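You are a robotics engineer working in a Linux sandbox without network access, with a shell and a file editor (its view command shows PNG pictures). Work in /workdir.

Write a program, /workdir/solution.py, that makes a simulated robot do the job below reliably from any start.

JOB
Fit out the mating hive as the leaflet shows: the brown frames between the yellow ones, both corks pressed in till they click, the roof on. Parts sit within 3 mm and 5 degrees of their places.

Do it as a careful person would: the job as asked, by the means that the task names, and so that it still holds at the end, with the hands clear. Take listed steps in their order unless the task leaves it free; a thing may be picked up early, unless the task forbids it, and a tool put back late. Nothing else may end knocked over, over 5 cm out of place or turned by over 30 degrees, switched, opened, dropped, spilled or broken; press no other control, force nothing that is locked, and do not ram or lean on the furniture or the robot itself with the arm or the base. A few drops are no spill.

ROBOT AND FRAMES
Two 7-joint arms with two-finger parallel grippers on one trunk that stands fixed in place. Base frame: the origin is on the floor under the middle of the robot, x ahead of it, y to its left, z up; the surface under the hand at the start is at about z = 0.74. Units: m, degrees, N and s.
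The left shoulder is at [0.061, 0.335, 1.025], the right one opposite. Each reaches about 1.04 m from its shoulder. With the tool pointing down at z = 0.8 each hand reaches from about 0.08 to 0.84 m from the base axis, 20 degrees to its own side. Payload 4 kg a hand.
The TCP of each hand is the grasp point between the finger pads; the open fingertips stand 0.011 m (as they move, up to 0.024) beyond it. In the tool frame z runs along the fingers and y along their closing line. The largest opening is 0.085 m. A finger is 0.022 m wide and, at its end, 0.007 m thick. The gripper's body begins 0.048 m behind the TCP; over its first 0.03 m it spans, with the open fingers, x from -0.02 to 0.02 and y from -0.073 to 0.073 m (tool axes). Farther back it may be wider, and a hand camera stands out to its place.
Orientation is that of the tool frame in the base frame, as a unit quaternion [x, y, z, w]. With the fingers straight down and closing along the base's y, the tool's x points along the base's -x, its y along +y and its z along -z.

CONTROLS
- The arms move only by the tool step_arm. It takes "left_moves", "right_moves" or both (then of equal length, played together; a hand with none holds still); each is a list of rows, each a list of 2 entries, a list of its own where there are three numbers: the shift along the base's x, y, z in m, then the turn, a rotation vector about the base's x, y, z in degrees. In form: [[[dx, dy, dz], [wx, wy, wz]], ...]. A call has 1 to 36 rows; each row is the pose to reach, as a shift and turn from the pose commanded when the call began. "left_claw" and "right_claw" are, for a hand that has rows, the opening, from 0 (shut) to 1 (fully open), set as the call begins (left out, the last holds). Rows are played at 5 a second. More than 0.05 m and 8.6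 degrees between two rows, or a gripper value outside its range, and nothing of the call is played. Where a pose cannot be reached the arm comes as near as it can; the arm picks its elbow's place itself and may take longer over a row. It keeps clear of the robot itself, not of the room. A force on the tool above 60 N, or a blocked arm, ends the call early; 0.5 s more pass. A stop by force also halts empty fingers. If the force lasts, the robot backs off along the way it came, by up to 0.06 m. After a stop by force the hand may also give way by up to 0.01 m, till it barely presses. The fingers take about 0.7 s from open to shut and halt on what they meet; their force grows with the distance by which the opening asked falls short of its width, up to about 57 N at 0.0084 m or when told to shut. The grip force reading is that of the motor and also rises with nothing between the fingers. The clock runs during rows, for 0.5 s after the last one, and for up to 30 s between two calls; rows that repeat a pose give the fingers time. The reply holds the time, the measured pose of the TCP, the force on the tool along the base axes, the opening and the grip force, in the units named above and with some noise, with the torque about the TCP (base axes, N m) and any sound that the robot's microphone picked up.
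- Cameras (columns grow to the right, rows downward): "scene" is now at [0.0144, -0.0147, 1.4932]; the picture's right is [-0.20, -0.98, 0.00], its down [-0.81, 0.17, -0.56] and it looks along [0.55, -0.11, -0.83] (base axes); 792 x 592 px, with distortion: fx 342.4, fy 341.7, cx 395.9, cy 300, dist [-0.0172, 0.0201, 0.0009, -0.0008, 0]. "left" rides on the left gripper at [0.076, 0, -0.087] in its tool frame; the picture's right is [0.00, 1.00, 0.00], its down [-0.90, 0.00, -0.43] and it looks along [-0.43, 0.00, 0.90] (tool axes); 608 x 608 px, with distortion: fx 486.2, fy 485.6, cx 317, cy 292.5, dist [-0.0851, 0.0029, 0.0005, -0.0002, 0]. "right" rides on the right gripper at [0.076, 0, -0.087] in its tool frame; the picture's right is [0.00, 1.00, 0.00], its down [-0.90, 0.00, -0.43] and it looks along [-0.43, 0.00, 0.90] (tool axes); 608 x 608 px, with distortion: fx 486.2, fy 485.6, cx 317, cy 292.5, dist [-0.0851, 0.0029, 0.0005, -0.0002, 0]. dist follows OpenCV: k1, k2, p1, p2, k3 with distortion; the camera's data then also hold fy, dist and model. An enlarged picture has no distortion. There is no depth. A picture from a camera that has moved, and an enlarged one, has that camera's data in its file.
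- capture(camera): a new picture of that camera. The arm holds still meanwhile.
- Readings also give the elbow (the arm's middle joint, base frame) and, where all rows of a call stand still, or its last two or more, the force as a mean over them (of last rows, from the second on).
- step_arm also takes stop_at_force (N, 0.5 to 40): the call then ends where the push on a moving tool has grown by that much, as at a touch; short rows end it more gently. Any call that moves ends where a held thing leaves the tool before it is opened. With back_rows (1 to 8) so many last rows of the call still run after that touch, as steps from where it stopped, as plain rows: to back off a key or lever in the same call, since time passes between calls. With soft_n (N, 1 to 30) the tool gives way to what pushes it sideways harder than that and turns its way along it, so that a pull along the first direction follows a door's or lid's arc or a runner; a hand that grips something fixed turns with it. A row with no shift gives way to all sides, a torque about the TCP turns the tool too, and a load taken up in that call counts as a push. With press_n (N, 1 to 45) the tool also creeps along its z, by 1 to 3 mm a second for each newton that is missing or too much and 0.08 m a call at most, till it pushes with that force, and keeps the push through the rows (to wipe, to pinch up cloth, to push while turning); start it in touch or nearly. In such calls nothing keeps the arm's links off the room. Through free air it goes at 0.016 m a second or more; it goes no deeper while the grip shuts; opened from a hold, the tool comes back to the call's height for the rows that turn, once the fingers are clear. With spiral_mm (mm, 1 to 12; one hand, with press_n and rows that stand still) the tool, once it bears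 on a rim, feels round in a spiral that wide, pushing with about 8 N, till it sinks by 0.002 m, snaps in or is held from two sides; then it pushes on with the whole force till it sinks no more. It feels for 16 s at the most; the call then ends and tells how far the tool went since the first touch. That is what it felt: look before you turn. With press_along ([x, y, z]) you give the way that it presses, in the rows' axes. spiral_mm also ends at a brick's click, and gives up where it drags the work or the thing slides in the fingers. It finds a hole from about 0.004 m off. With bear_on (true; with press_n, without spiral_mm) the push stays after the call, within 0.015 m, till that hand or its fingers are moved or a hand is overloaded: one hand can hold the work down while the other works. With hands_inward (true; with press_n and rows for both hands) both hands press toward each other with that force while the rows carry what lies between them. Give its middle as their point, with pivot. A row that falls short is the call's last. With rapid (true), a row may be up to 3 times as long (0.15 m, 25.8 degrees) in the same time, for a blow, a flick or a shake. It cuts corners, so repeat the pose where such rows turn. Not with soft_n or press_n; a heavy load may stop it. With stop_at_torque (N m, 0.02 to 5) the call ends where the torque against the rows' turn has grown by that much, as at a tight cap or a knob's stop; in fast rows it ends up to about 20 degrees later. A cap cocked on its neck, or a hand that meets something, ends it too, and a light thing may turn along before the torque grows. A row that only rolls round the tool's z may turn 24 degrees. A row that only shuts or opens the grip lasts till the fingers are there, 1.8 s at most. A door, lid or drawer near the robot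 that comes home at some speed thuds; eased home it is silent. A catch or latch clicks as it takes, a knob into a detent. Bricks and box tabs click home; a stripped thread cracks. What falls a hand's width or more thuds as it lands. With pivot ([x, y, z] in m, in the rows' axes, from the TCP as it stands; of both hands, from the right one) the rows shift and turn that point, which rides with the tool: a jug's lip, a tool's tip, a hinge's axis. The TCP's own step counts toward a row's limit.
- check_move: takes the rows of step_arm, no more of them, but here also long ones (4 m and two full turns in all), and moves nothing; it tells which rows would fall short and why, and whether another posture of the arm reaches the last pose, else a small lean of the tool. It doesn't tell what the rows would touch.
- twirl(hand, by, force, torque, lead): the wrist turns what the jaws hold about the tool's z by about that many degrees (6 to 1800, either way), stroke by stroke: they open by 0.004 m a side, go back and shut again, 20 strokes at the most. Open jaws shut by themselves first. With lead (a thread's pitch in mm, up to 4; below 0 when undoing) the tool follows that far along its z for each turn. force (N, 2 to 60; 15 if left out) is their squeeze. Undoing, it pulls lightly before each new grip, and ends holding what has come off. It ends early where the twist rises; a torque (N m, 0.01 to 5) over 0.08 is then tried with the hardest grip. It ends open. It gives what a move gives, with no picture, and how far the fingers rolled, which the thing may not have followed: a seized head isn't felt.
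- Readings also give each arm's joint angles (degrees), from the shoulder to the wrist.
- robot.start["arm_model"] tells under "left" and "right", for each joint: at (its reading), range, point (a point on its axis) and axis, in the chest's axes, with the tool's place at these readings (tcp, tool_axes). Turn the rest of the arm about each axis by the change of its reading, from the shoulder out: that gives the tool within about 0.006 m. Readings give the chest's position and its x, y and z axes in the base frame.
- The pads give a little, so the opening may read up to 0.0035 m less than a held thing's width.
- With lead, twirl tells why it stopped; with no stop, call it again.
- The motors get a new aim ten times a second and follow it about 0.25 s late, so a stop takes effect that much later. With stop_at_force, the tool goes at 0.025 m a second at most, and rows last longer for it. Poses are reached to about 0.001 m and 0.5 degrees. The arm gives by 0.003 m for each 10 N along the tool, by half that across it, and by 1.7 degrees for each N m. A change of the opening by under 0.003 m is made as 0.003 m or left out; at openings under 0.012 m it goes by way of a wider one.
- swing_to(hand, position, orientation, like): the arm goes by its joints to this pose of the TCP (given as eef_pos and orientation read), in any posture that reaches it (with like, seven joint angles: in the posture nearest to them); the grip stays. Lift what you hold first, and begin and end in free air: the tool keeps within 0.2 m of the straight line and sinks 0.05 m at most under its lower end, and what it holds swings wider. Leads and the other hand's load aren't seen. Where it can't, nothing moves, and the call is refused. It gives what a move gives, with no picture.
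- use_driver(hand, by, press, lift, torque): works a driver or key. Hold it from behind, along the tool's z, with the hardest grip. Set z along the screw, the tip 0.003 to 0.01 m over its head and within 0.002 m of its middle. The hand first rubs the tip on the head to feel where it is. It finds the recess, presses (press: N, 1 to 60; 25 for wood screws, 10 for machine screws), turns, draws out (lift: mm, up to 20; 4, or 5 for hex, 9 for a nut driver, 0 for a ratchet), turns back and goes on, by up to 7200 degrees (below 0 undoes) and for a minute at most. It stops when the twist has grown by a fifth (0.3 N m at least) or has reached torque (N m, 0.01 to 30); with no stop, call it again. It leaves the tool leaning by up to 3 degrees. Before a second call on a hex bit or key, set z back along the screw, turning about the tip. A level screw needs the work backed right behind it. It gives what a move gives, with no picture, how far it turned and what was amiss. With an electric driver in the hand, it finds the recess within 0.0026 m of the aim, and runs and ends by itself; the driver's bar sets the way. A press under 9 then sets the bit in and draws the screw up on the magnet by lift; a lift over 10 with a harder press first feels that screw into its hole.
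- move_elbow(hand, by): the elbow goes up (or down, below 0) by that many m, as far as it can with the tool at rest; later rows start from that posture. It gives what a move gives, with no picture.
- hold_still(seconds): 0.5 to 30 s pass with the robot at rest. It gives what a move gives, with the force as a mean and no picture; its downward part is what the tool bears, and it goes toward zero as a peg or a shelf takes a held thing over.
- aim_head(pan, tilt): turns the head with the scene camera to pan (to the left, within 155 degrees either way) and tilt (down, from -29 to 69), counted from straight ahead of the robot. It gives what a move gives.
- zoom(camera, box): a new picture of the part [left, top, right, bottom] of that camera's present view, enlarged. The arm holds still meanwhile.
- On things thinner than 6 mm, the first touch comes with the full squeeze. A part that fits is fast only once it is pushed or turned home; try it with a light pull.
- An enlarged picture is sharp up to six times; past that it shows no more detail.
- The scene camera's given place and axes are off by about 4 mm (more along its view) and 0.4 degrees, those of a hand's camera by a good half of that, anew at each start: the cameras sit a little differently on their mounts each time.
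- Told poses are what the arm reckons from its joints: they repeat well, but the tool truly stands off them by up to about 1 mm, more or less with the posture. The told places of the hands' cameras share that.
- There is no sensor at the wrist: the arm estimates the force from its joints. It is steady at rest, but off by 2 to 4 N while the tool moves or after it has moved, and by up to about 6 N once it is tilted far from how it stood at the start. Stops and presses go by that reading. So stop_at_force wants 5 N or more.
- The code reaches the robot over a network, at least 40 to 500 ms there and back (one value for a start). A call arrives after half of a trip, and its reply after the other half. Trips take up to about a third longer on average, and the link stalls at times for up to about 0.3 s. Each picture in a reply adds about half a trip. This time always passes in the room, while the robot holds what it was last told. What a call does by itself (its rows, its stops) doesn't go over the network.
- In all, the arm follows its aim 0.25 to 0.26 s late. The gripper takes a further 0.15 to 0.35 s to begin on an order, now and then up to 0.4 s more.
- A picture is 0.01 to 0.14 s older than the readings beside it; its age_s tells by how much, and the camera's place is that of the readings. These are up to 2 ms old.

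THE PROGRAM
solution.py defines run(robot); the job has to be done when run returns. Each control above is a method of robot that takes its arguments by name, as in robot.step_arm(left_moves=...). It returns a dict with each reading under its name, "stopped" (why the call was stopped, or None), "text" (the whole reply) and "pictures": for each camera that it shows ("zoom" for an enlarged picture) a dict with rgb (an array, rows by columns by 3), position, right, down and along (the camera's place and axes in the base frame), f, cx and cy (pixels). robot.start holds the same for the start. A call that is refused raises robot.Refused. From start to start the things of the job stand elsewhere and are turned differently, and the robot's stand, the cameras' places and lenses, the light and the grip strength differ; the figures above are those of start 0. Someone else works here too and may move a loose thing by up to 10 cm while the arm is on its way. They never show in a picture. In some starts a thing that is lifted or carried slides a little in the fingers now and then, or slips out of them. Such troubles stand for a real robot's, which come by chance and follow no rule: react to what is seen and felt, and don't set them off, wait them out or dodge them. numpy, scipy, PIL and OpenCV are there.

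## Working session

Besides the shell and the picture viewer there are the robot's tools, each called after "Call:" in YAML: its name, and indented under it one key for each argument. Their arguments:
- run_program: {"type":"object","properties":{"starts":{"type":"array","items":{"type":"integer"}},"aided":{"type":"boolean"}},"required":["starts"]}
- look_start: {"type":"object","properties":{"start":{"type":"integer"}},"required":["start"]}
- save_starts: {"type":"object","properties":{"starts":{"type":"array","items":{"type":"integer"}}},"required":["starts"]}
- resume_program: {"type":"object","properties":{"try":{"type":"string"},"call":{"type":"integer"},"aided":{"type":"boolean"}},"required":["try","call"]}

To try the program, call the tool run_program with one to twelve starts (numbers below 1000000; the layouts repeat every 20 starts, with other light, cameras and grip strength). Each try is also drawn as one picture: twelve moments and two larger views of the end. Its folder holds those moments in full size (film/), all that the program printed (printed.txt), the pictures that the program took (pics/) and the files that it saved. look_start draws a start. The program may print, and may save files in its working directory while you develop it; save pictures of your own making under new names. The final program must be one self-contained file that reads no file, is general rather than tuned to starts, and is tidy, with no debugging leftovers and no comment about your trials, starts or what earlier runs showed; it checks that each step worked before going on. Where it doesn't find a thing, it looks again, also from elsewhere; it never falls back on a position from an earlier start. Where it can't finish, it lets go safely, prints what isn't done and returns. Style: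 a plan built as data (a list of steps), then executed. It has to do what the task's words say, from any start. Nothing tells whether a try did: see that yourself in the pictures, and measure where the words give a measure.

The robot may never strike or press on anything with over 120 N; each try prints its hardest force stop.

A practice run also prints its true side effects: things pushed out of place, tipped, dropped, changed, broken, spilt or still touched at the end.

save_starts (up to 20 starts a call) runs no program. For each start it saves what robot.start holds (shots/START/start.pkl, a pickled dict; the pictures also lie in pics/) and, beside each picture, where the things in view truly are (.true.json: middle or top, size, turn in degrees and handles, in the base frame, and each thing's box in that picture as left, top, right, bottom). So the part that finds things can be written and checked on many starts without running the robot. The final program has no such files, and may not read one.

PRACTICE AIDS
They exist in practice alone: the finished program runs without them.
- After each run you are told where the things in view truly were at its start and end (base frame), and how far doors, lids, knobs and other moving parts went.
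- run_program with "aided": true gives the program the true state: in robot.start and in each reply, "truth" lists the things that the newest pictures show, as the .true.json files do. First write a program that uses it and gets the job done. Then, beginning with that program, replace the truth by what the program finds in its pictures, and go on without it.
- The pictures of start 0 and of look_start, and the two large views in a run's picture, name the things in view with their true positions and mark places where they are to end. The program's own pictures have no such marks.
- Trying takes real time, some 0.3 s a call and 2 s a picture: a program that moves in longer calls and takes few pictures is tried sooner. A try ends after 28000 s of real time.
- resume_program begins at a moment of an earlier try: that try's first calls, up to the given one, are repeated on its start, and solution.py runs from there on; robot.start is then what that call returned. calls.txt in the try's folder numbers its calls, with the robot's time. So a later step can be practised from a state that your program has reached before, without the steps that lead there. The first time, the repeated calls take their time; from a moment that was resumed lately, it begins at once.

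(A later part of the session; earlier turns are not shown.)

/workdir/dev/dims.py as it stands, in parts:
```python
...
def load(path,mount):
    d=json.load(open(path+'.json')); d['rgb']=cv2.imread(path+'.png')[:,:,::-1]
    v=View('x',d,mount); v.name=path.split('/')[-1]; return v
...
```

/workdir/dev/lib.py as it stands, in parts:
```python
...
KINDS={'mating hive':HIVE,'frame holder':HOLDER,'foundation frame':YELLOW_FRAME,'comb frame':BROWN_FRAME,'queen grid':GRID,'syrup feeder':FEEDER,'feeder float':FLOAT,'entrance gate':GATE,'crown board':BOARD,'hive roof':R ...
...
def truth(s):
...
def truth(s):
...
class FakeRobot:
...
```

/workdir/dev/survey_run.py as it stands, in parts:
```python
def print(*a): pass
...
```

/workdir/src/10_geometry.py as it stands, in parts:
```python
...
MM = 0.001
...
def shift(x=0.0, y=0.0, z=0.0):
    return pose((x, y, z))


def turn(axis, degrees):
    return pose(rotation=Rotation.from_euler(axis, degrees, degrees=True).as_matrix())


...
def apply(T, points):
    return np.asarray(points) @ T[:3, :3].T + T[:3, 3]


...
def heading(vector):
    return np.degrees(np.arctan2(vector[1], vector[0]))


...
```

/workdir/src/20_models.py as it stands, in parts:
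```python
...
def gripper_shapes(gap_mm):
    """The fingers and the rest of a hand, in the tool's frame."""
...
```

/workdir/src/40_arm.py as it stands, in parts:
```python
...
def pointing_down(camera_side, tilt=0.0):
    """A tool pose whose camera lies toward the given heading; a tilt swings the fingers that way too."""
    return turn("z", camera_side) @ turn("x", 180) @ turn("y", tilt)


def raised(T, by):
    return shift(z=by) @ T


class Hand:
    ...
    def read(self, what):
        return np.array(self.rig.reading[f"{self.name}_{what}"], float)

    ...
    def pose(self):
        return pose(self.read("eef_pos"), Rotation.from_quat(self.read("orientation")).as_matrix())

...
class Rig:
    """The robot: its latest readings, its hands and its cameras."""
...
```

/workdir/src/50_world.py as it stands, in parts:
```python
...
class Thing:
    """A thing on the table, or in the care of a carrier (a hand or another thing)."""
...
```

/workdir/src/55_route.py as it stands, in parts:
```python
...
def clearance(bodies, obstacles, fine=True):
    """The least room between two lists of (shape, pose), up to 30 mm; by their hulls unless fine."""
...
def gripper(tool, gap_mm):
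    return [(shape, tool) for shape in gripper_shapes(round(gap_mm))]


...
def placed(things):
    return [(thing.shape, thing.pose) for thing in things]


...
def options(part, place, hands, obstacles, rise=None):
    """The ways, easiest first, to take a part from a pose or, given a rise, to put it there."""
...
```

```bash
cd /workdir && cat dev/lib.py dev/t_plan.py dev/t_search.py dev/survey_run.py; ls runs runs/007* 
```

```text
import json, glob, pickle, time, sys, os
from types import SimpleNamespace as NS
for f in sorted(glob.glob('/workdir/src/*.py')): exec(compile(open(f).read(),f,'exec'))
np.set_printoptions(suppress=True,linewidth=160)
exec('def load'+open('/workdir/dev/dims.py').read().split('def load')[1])
KINDS={'mating hive':HIVE,'frame holder':HOLDER,'foundation frame':YELLOW_FRAME,'comb frame':BROWN_FRAME,'queen grid':GRID,'syrup feeder':FEEDER,'feeder float':FLOAT,'entrance gate':GATE,'crown board':BOARD,'hive roof':ROOF,'feed hole cork':CORK,'gate rest':REST,'leaflet':LEAFLET}
def true_pose(t):
    k=KINDS[t['name']]; mid=k.shape.middle.copy()
    if t['name']=='leaflet': mid[1]=0
    return shift(*t['centre'])@turn('z',t['yaw'])@turn('x',t['tilt'] if t['name']=='entrance gate' else 0)@shift(*-mid)
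def truth(s):
    T={}
    for c in ['scene','left','right']:
        for t in json.load(open(f'/workdir/shots/{s}/pics/000_{c}.true.json'))['things']:
            if t['name'] in KINDS: T[(t['name'],tuple(t['centre']))]=t
    out=[]
    for t in T.values():
        o=T_(KINDS[t['name']].shape,true_pose(t)); o.name=t['name']; out.append(o)
    return out
def start_views(s):
    d=pickle.load(open(f'/workdir/shots/{s}/start.pkl','rb'))
    V={c:View(c,p,Mount()) for c,p in d['pictures'].items()}
    bl=[(sh,pose(d[h+'_eef_pos'],Rotation.from_quat(d[h+'_orientation']).as_matrix())) for h in ('left','right') for sh in gripper_shapes(85)]
    for c,v in V.items(): v.blockers=bl; v.name=f'{s}{c}'
    return V,d
LEAF={0:(0.879,-0.179,-91),1:(0.837,0.039,-82),3:(0.819,0.001,-85),5:(0.887,0.066,-93),6:(0.836,-0.104,-90),7:(0.833,-0.089,-90),10:(0.929,0.035,-82),13:(0.843,-0.026,-87),14:(0.936,-0.056,-95),16:(0.903,-0.115,-88),17:(0.808,-0.099,-88),19:(0.945,-0.001,-98),9:(0.799,0,-78)}
_truth=truth
def truth(s):
    s%=20; out=_truth(s); names=[t.name for t in out]
    def add(name,c,yaw,tilt=0):
        if name not in names:
            o=T_(KINDS[name].shape,true_pose(dict(name=name,centre=c,yaw=yaw,tilt=tilt))); o.name=name; out.append(o)
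    if s in LEAF: add('leaflet',[*LEAF[s][:2],0.873],LEAF[s][2])
    if s==19: add('entrance gate',[0.757,0.043,0.745],150,67)
    if s==16: add('frame holder',[0.679,0.124,0.802],-90)
    return out
class FakeRobot:
    class Refused(Exception): pass
def survey_views(s):
    recs=pickle.load(open(f'/workdir/survey/{s}/survey.pkl','rb'))
    files=[f[:-4] for f in sorted(glob.glob(f'/workdir/survey/{s}/*.png')) if '/000_' not in f]
    rb=FakeRobot(); rb.start=pickle.load(open(f'/workdir/shots/{s}/start.pkl','rb')); rig=Rig(rb); V=[]
    for r,f in zip(recs,files):
        d=json.load(open(f+'.json')); d['rgb']=cv2.imread(f+'.png')[:,:,::-1]; rig.reading=r['reading']
        v=rig.view(r['camera'],d); v.name=f'{s} '+f.split('/')[-1]; V.append(v)
    return rig,V
SURVEYED=[0,1,3,5,6,7,10,13,14,16,17,19]
exec(open('/workdir/dev/lib.py').read())
def seat(x,y,z): return shift(x*MM,y*MM,z*MM)
for s in map(int,sys.argv[1:]):
    rb=FakeRobot(); rb.start=pickle.load(open(f'/workdir/shots/{s}/start.pkl','rb')); rig=Rig(rb)
    th=[]
    for t in truth(s):
        o=Thing(t.name,KINDS[t.name]); o.offset=t.pose; th.append(o)
    N=lambda n:[t for t in th if t.name==n]
    H=N('mating hive')[0]; B=N('crown board')[0]; F=N('syrup feeder')[0]
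    steps=[(N('entrance gate')[0],H,seat(-30,-72.85,12),125),(N('queen grid')[0],H,seat(47,0,12),130),(F,H,seat(78.6,0,12),130),(N('feeder float')[0],F,seat(0,0,3),125),
      (N('comb frame')[0],H,seat(-48,0,20),125),(N('comb frame')[1],H,seat(-12,0,20),125),(N('foundation frame')[0],H,seat(-84,0,20),125),(N('foundation frame')[1],H,seat(24,0,20),125),
      (B,H,seat(0,0,124),30),(N('feed hole cork')[0],B,seat(-79,0,0),35),(N('feed hole cork')[1],B,seat(79,0,0),35),(N('hive roof')[0],H,seat(0,0,114),55)]
    out=[]; t0=time.time()
    def d(o): return '%s%d:%.1f+%.1f'%(o.hand.name[0],np.degrees(np.arccos(-o.tool[2,2].clip(-1,1)))+.5,o.strain,o.crowding)+('d%d'%(o.drop*1000) if o.drop else '')
    for p,b,S,rise in steps:
        oth=[t for t in th if t is not p]; ob=placed(oth)
        takes=options(p,p.pose,rig.hands,ob); puts=options(p,b.pose@S,rig.hands,ob,rise*MM)
        r=by_one_hand(takes,puts); how=''
        if not r: r=from_hand_to_hand(takes,puts); how='H'
        if not r and p.kind.lies and takes and puts: r=by_way_of_table(p,takes,puts,rig.hands,oth); how='T'
        out.append(p.name.split()[-1]+' '+(how+' '+d(r[0])+' '+d(r[1]) if r else 'NONE %d %d'%(len(takes),len(puts))))
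        p.offset=b.pose@S
    print(s,'%.0fs'%(time.time()-t0),' | '.join(out),flush=True)
exec(open('/workdir/dev/lib.py').read())
ORDER=[('leaflet',LEAFLET),('mating hive',HIVE),('hive roof',ROOF),('frame holder',HOLDER),('crown board',BOARD),('syrup feeder',FEEDER),('feeder float',FLOAT),('entrance gate',GATE),('gate rest',REST),('feed hole cork',CORK),('feed hole cork',CORK),('feed hole cork',CORK)]
for s in map(int,sys.argv[1:]):
    rig,V=survey_views(s); th=truth(s); found=[]; out=[]; learn_cast(V[:1],[]); learn_cast(V[7:],th); out.append('%s %s'%(V[0].mount.cast.round(2),V[7].mount.cast.round(2)))
    for name,kind in ORDER:
        t0=time.time(); t=Thing(name,kind)
        score,T,lie=search(t,V[:1] if kind is LEAFLET else V[1:7],found,(0.17,-0.68),(1.0,0.7),kind.lies)
        e='-'
        if T is not None:
            t.offset=T; t.lie=lie
            if kind is HOLDER: t.shape=HOLDER.looks
            c=[(np.linalg.norm(apply(x.pose,x.shape.middle)-t.middle)/MM,apart(x.pose,T)[1]) for x in th if x.name==name]
            if c: d,a=min(c); a=0 if not kind.symmetry else min(a,180-a) if kind.symmetry==180 else a; e='%.0f/%.0f'%(d,a)+('!' if d>15 or a>8 else '')
            if score>0.35: found.append(t)
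        out.append('%s %.2f %s'%(name.split()[-1],score,e))
    for name,kind in (('entrance gate',GATE),('feeder float',FLOAT)):
        t=Thing(name,kind); score,T,lie=search(t,V[7:],[f for f in found if f.name!=name],(0.45,-0.25),(0.95,0.65),kind.lies)
        x=[x for x in th if x.name==name][0]
        out.append('tour %s %.2f'%(name.split()[-1],score)+(' %.0f/%.0f'%(apart(x.pose,T)[0]/MM,apart(x.pose,T)[1]) if T is not None else ''))
    print(s,' | '.join(out),flush=True)


def print(*a): pass
def run(robot):
    import pickle
    rig = Rig(robot)
    for h in rig.hands:
        print(h.name, h.read('joint angles'), h.posture(h.pose)[0].round(), h.pose[:3,3])
        try:
            h.swing_home()
        except Trouble as t: print(t)
        print(h.read('joint angles'), h.posture(h.home)[0].round(), apart(h.pose,h.home), rig.reading['time_s'], rig.reading['stopped'])
    rig.call("aim_head", pan=0, tilt=54)
    out=[]
    def keep(v):
        out.append(dict(camera=v.camera,reading={k:x for k,x in rig.reading.items() if k!='pictures'}))
    rig.scene = rig.capture("scene"); keep(rig.scene)
    for x,r in ((0.33,0.22),(0.72,0.25)):
        for y in (0.44,0,-0.44):
            keep(rig.zoom((x,y,TABLE+0.05),r))
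    h=rig.hands[0]
    for p in ((0.70,0.38),(0.68,0.0)):
        az=heading(np.r_[p,0]-h.shoulder)
        T=pointing_down(az,22); T=shift(*(np.r_[p,TABLE]-apply(T@CAMERA_IN_TOOL,(0,0,0.46))))@T
        print(h.strain(T)); h.move(T); print(h.read('joint angles'), h.posture(T)[0].round(), apart(h.pose,T))
        v=rig.capture('left'); keep(v); print(twist(inverse(h.pose@CAMERA_IN_TOOL)@v.told).round(4))
    pickle.dump(out,open('survey.pkl','wb'))
runs:
002_start1
003_start1
004_start1
005_start1
006_start0
006_start16
006_start6
007_start1
007_start10
007_start13
007_start14
007_start17
007_start19
007_start3
007_start5
007_start7

runs/007_start1:
calls.txt
film
film.png
pics
printed.txt
solution.py
survey.pkl

runs/007_start10:
calls.txt
film
film.png
pics
printed.txt
solution.py
survey.pkl

runs/007_start13:
calls.txt
film
film.png
pics
printed.txt
solution.py
survey.pkl

runs/007_start14:
calls.txt
film
film.png
pics
printed.txt
solution.py
survey.pkl

runs/007_start17:
calls.txt
film
film.png
pics
printed.txt
solution.py
survey.pkl

runs/007_start19:
calls.txt
film
film.png
pics
printed.txt
solution.py
survey.pkl

runs/007_start3:
calls.txt
film
film.png
pics
printed.txt
solution.py
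survey.pkl

runs/007_start5:
calls.txt
film
film.png
pics
printed.txt
solution.py
survey.pkl

runs/007_start7:
calls.txt
film
film.png
pics
printed.txt
solution.py
survey.pkl
```

View /workdir/start0/pics/000_scene.png

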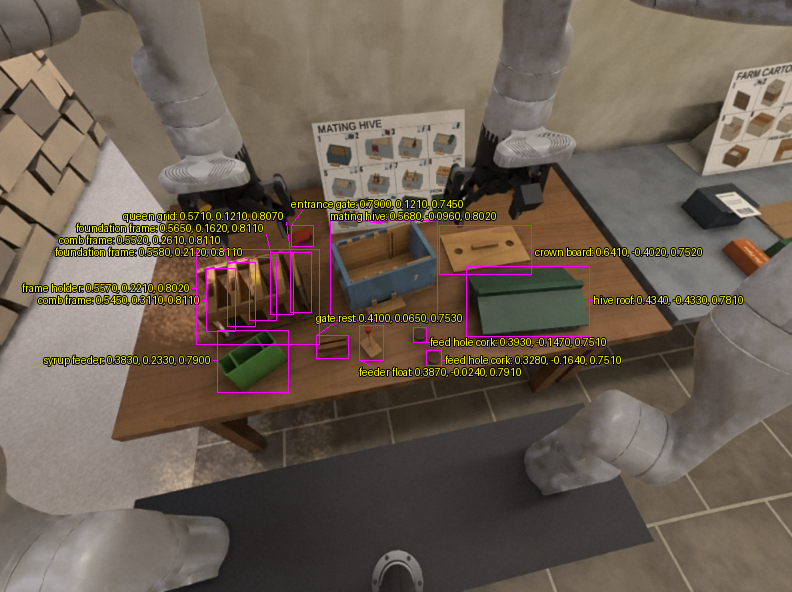

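```bash
cd /workdir && export OMP_NUM_THREADS=1 OPENBLAS_NUM_THREADS=1 && cat > dev/t_map.py <<'EOF'
exec(open('/workdir/dev/lib.py').read())
ims=[]
for s in map(int,sys.argv[1:]):
    im=np.full((560,700,3),255,np.uint8)
    def px(p): return np.c_[350-p[:,1]*600, 650-p[:,0]*600].astype(np.int32)
    for t in truth(s):
        for so in t.shape.solids:
            c=px(apply(t.pose,so.corners)); cv2.polylines(im,[cv2.convexHull(c)],True,(0,0,255) if 'gate' in t.name and 'rest' not in t.name else (60,60,60),1)
        if t.name=='entrance gate': print(s,t.pose[:3,3].round(3),heading(t.pose[:,0]).round())
    cv2.putText(im,str(s),(10,30),0,1,(0,0,0),2); ims.append(im)
while len(ims)%2: ims.append(ims[-1]*0+255)
cv2.imwrite('/tmp/map.png',np.vstack([np.hstack(ims[i:i+2]) for i in range(0,len(ims),2)]))
EOF
python3 dev/t_map.py 19 14 16 10; ls survey/19
```

```text
19 [0.741 0.015 0.743] 150.0
14 [0.798 0.115 0.743] -131.0
16 [0.546 0.03  0.743] 175.0
10 [ 0.721 -0.088  0.743] 104.0
000_left.json
000_left.png
000_right.json
000_right.png
000_scene.json
000_scene.png
006_scene.json
006_scene.png
007_zoom.json
007_zoom.png
008_zoom.json
008_zoom.png
009_zoom.json
009_zoom.png
010_zoom.json
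010_zoom.png
011_zoom.json
011_zoom.png
012_zoom.json
012_zoom.png
015_left.json
015_left.png
017_left.json
017_left.png
survey.pkl
```

View /tmp/map.png

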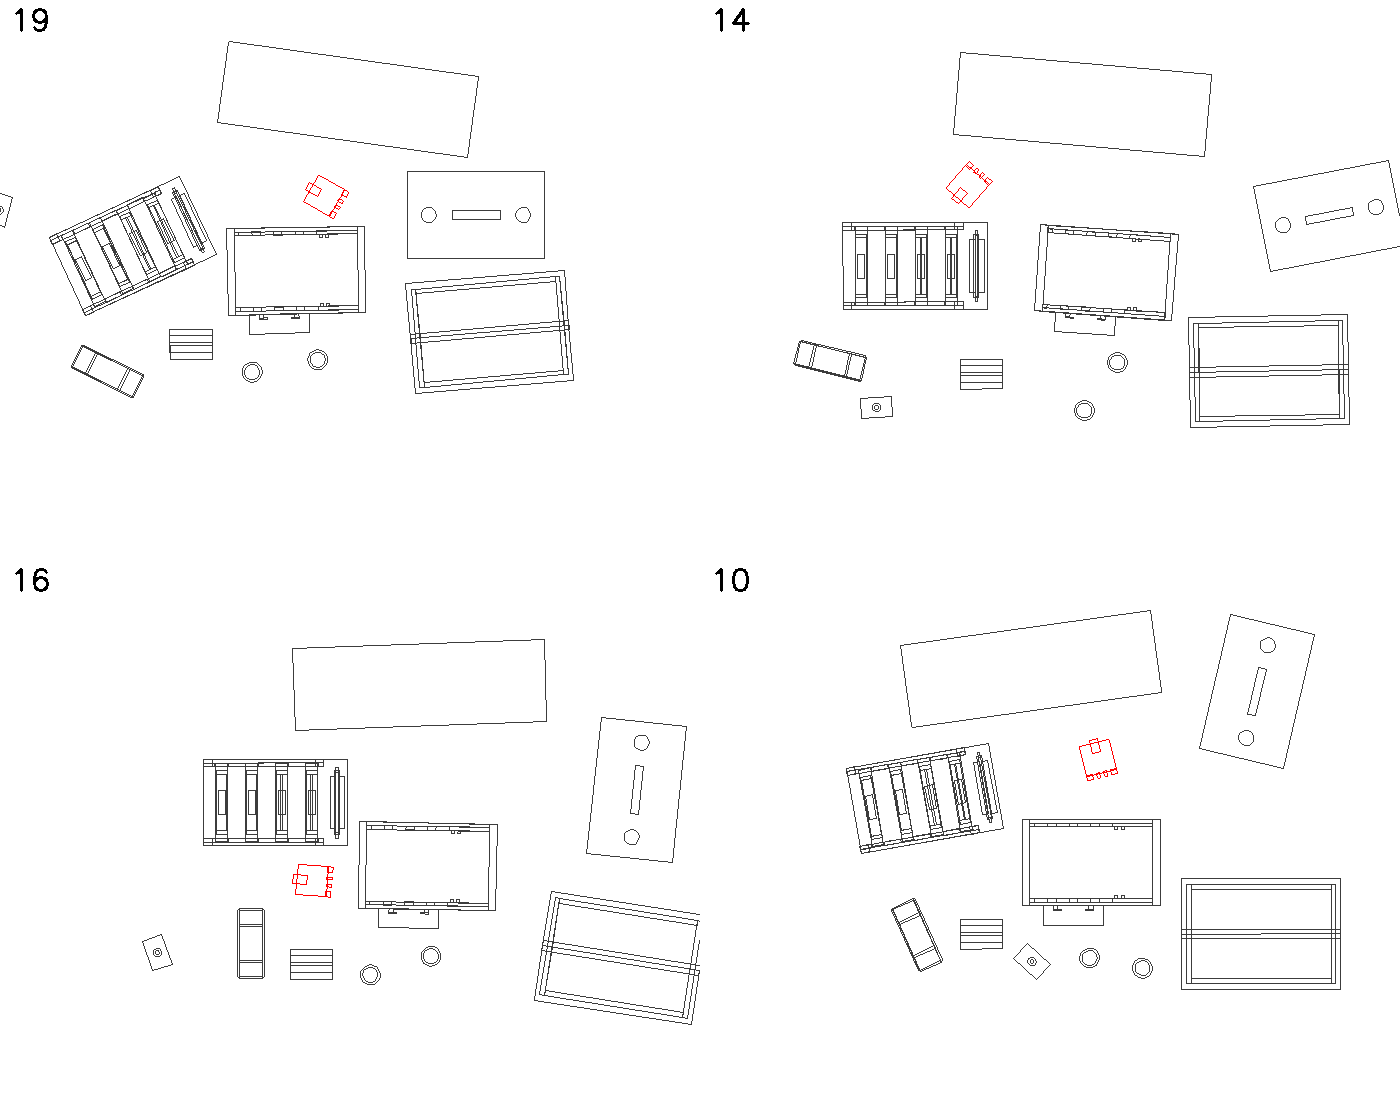

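View /workdir/survey/19/017_left.png

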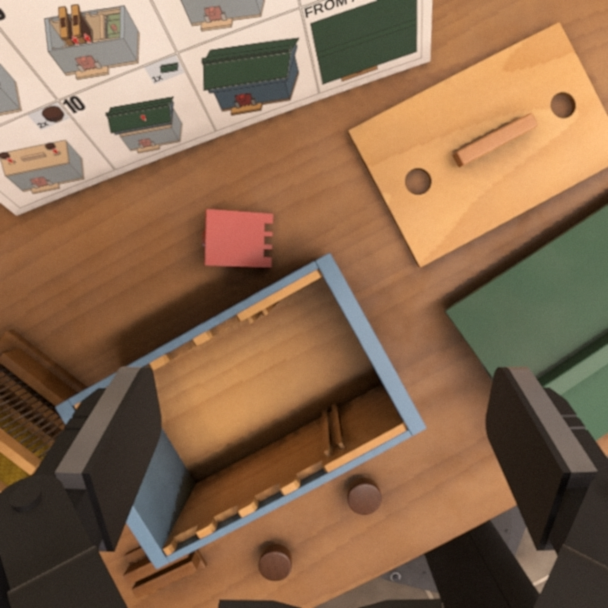

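```bash
cd /workdir && export OMP_NUM_THREADS=1 OPENBLAS_NUM_THREADS=1 && cat > dev/t_drag.py <<'EOF'
exec(open('/workdir/dev/lib.py').read())
s=int(sys.argv[1])
rb=FakeRobot(); rb.start=pickle.load(open(f'/workdir/shots/{s}/start.pkl','rb')); rig=Rig(rb); hands=rig.hands
th=[]
for t in truth(s):
    o=Thing(t.name,KINDS[t.name]); o.offset=t.pose; th.append(o)
part=[t for t in th if t.name=='entrance gate'][0]; obstacles=placed([t for t in th if t is not part])
touch = apply(part.pose, np.array(part.kind.back) * MM)
fingers = gripper_shapes(0)[0]
stances=[]
for hand, lean, bearing, spin in itertools.product(hands, (0, 8, 16, 24, 32,40), range(0, 360, 20), range(0, 360, 20)):
    T = turn("z", bearing) @ turn("y", lean) @ pointing_down(spin - bearing)
    tip = apply(T, fingers.corners)
    tip = tip[tip @ part.pose[:3, 1] < (tip @ part.pose[:3, 1]).min() + 1 * MM].mean(0)
    T = pose(touch - tip) @ T
    strain = max(hand.strain(T), hand.strain(raised(T, 0.12)))
    if strain < np.inf and (lean or not bearing):
        c=min(clearance(gripper(raised(T, h), 0), obstacles) for h in (0, 0.03, 0.08))
        if c>0: stances.append((strain,hand.name,lean,bearing,spin,round(c*1000)))
print(len(stances)); 
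for x in sorted(stances)[:12]: print(x)
print('dest cost map (rows dx, cols dy)')
for dx in (0.09,0.06,0.03,0,-0.03):
    row=[]
    for dy in np.arange(0.15,-0.16,-0.03):
        P=shift(dx,dy)@part.pose
        if clearance([(part.shape,P)],obstacles)<4*MM: row.append('  X '); continue
        tk=options(part,P,hands,obstacles); best=np.inf
        for t in tk:
            if t.strain<best: best=min(best,t.strain+t.crowding)
        row.append('%4.1f'%best)
    print(dx,' '.join(row))
EOF
time python3 dev/t_drag.py 19
```

```text
4
(1.11974147615281, 'left', 24, 100, 200, 3)
(1.228539313112397, 'left', 16, 180, 180, 5)
(1.2400892657213354, 'left', 16, 160, 180, 6)
(1.3354096377717533, 'left', 16, 140, 180, 4)
dest cost map (rows dx, cols dy)
0.09  3.8   X    X    X    X    X    X    X    X    X    X 
0.06  2.0  2.3  2.3  1.7  1.5  1.6  2.1  3.6   X    X    X 
0.03  2.4  3.0  inf  inf  inf  inf  inf  2.4  0.7   X    X 
0  inf  inf  inf  inf  inf  inf  inf  4.1  0.9   X    X 
-0.03   X    X    X    X    X    X    X    X   2.0   X    X 
real	0m6.961s
user	0m6.911s
sys	0m0.048s
```

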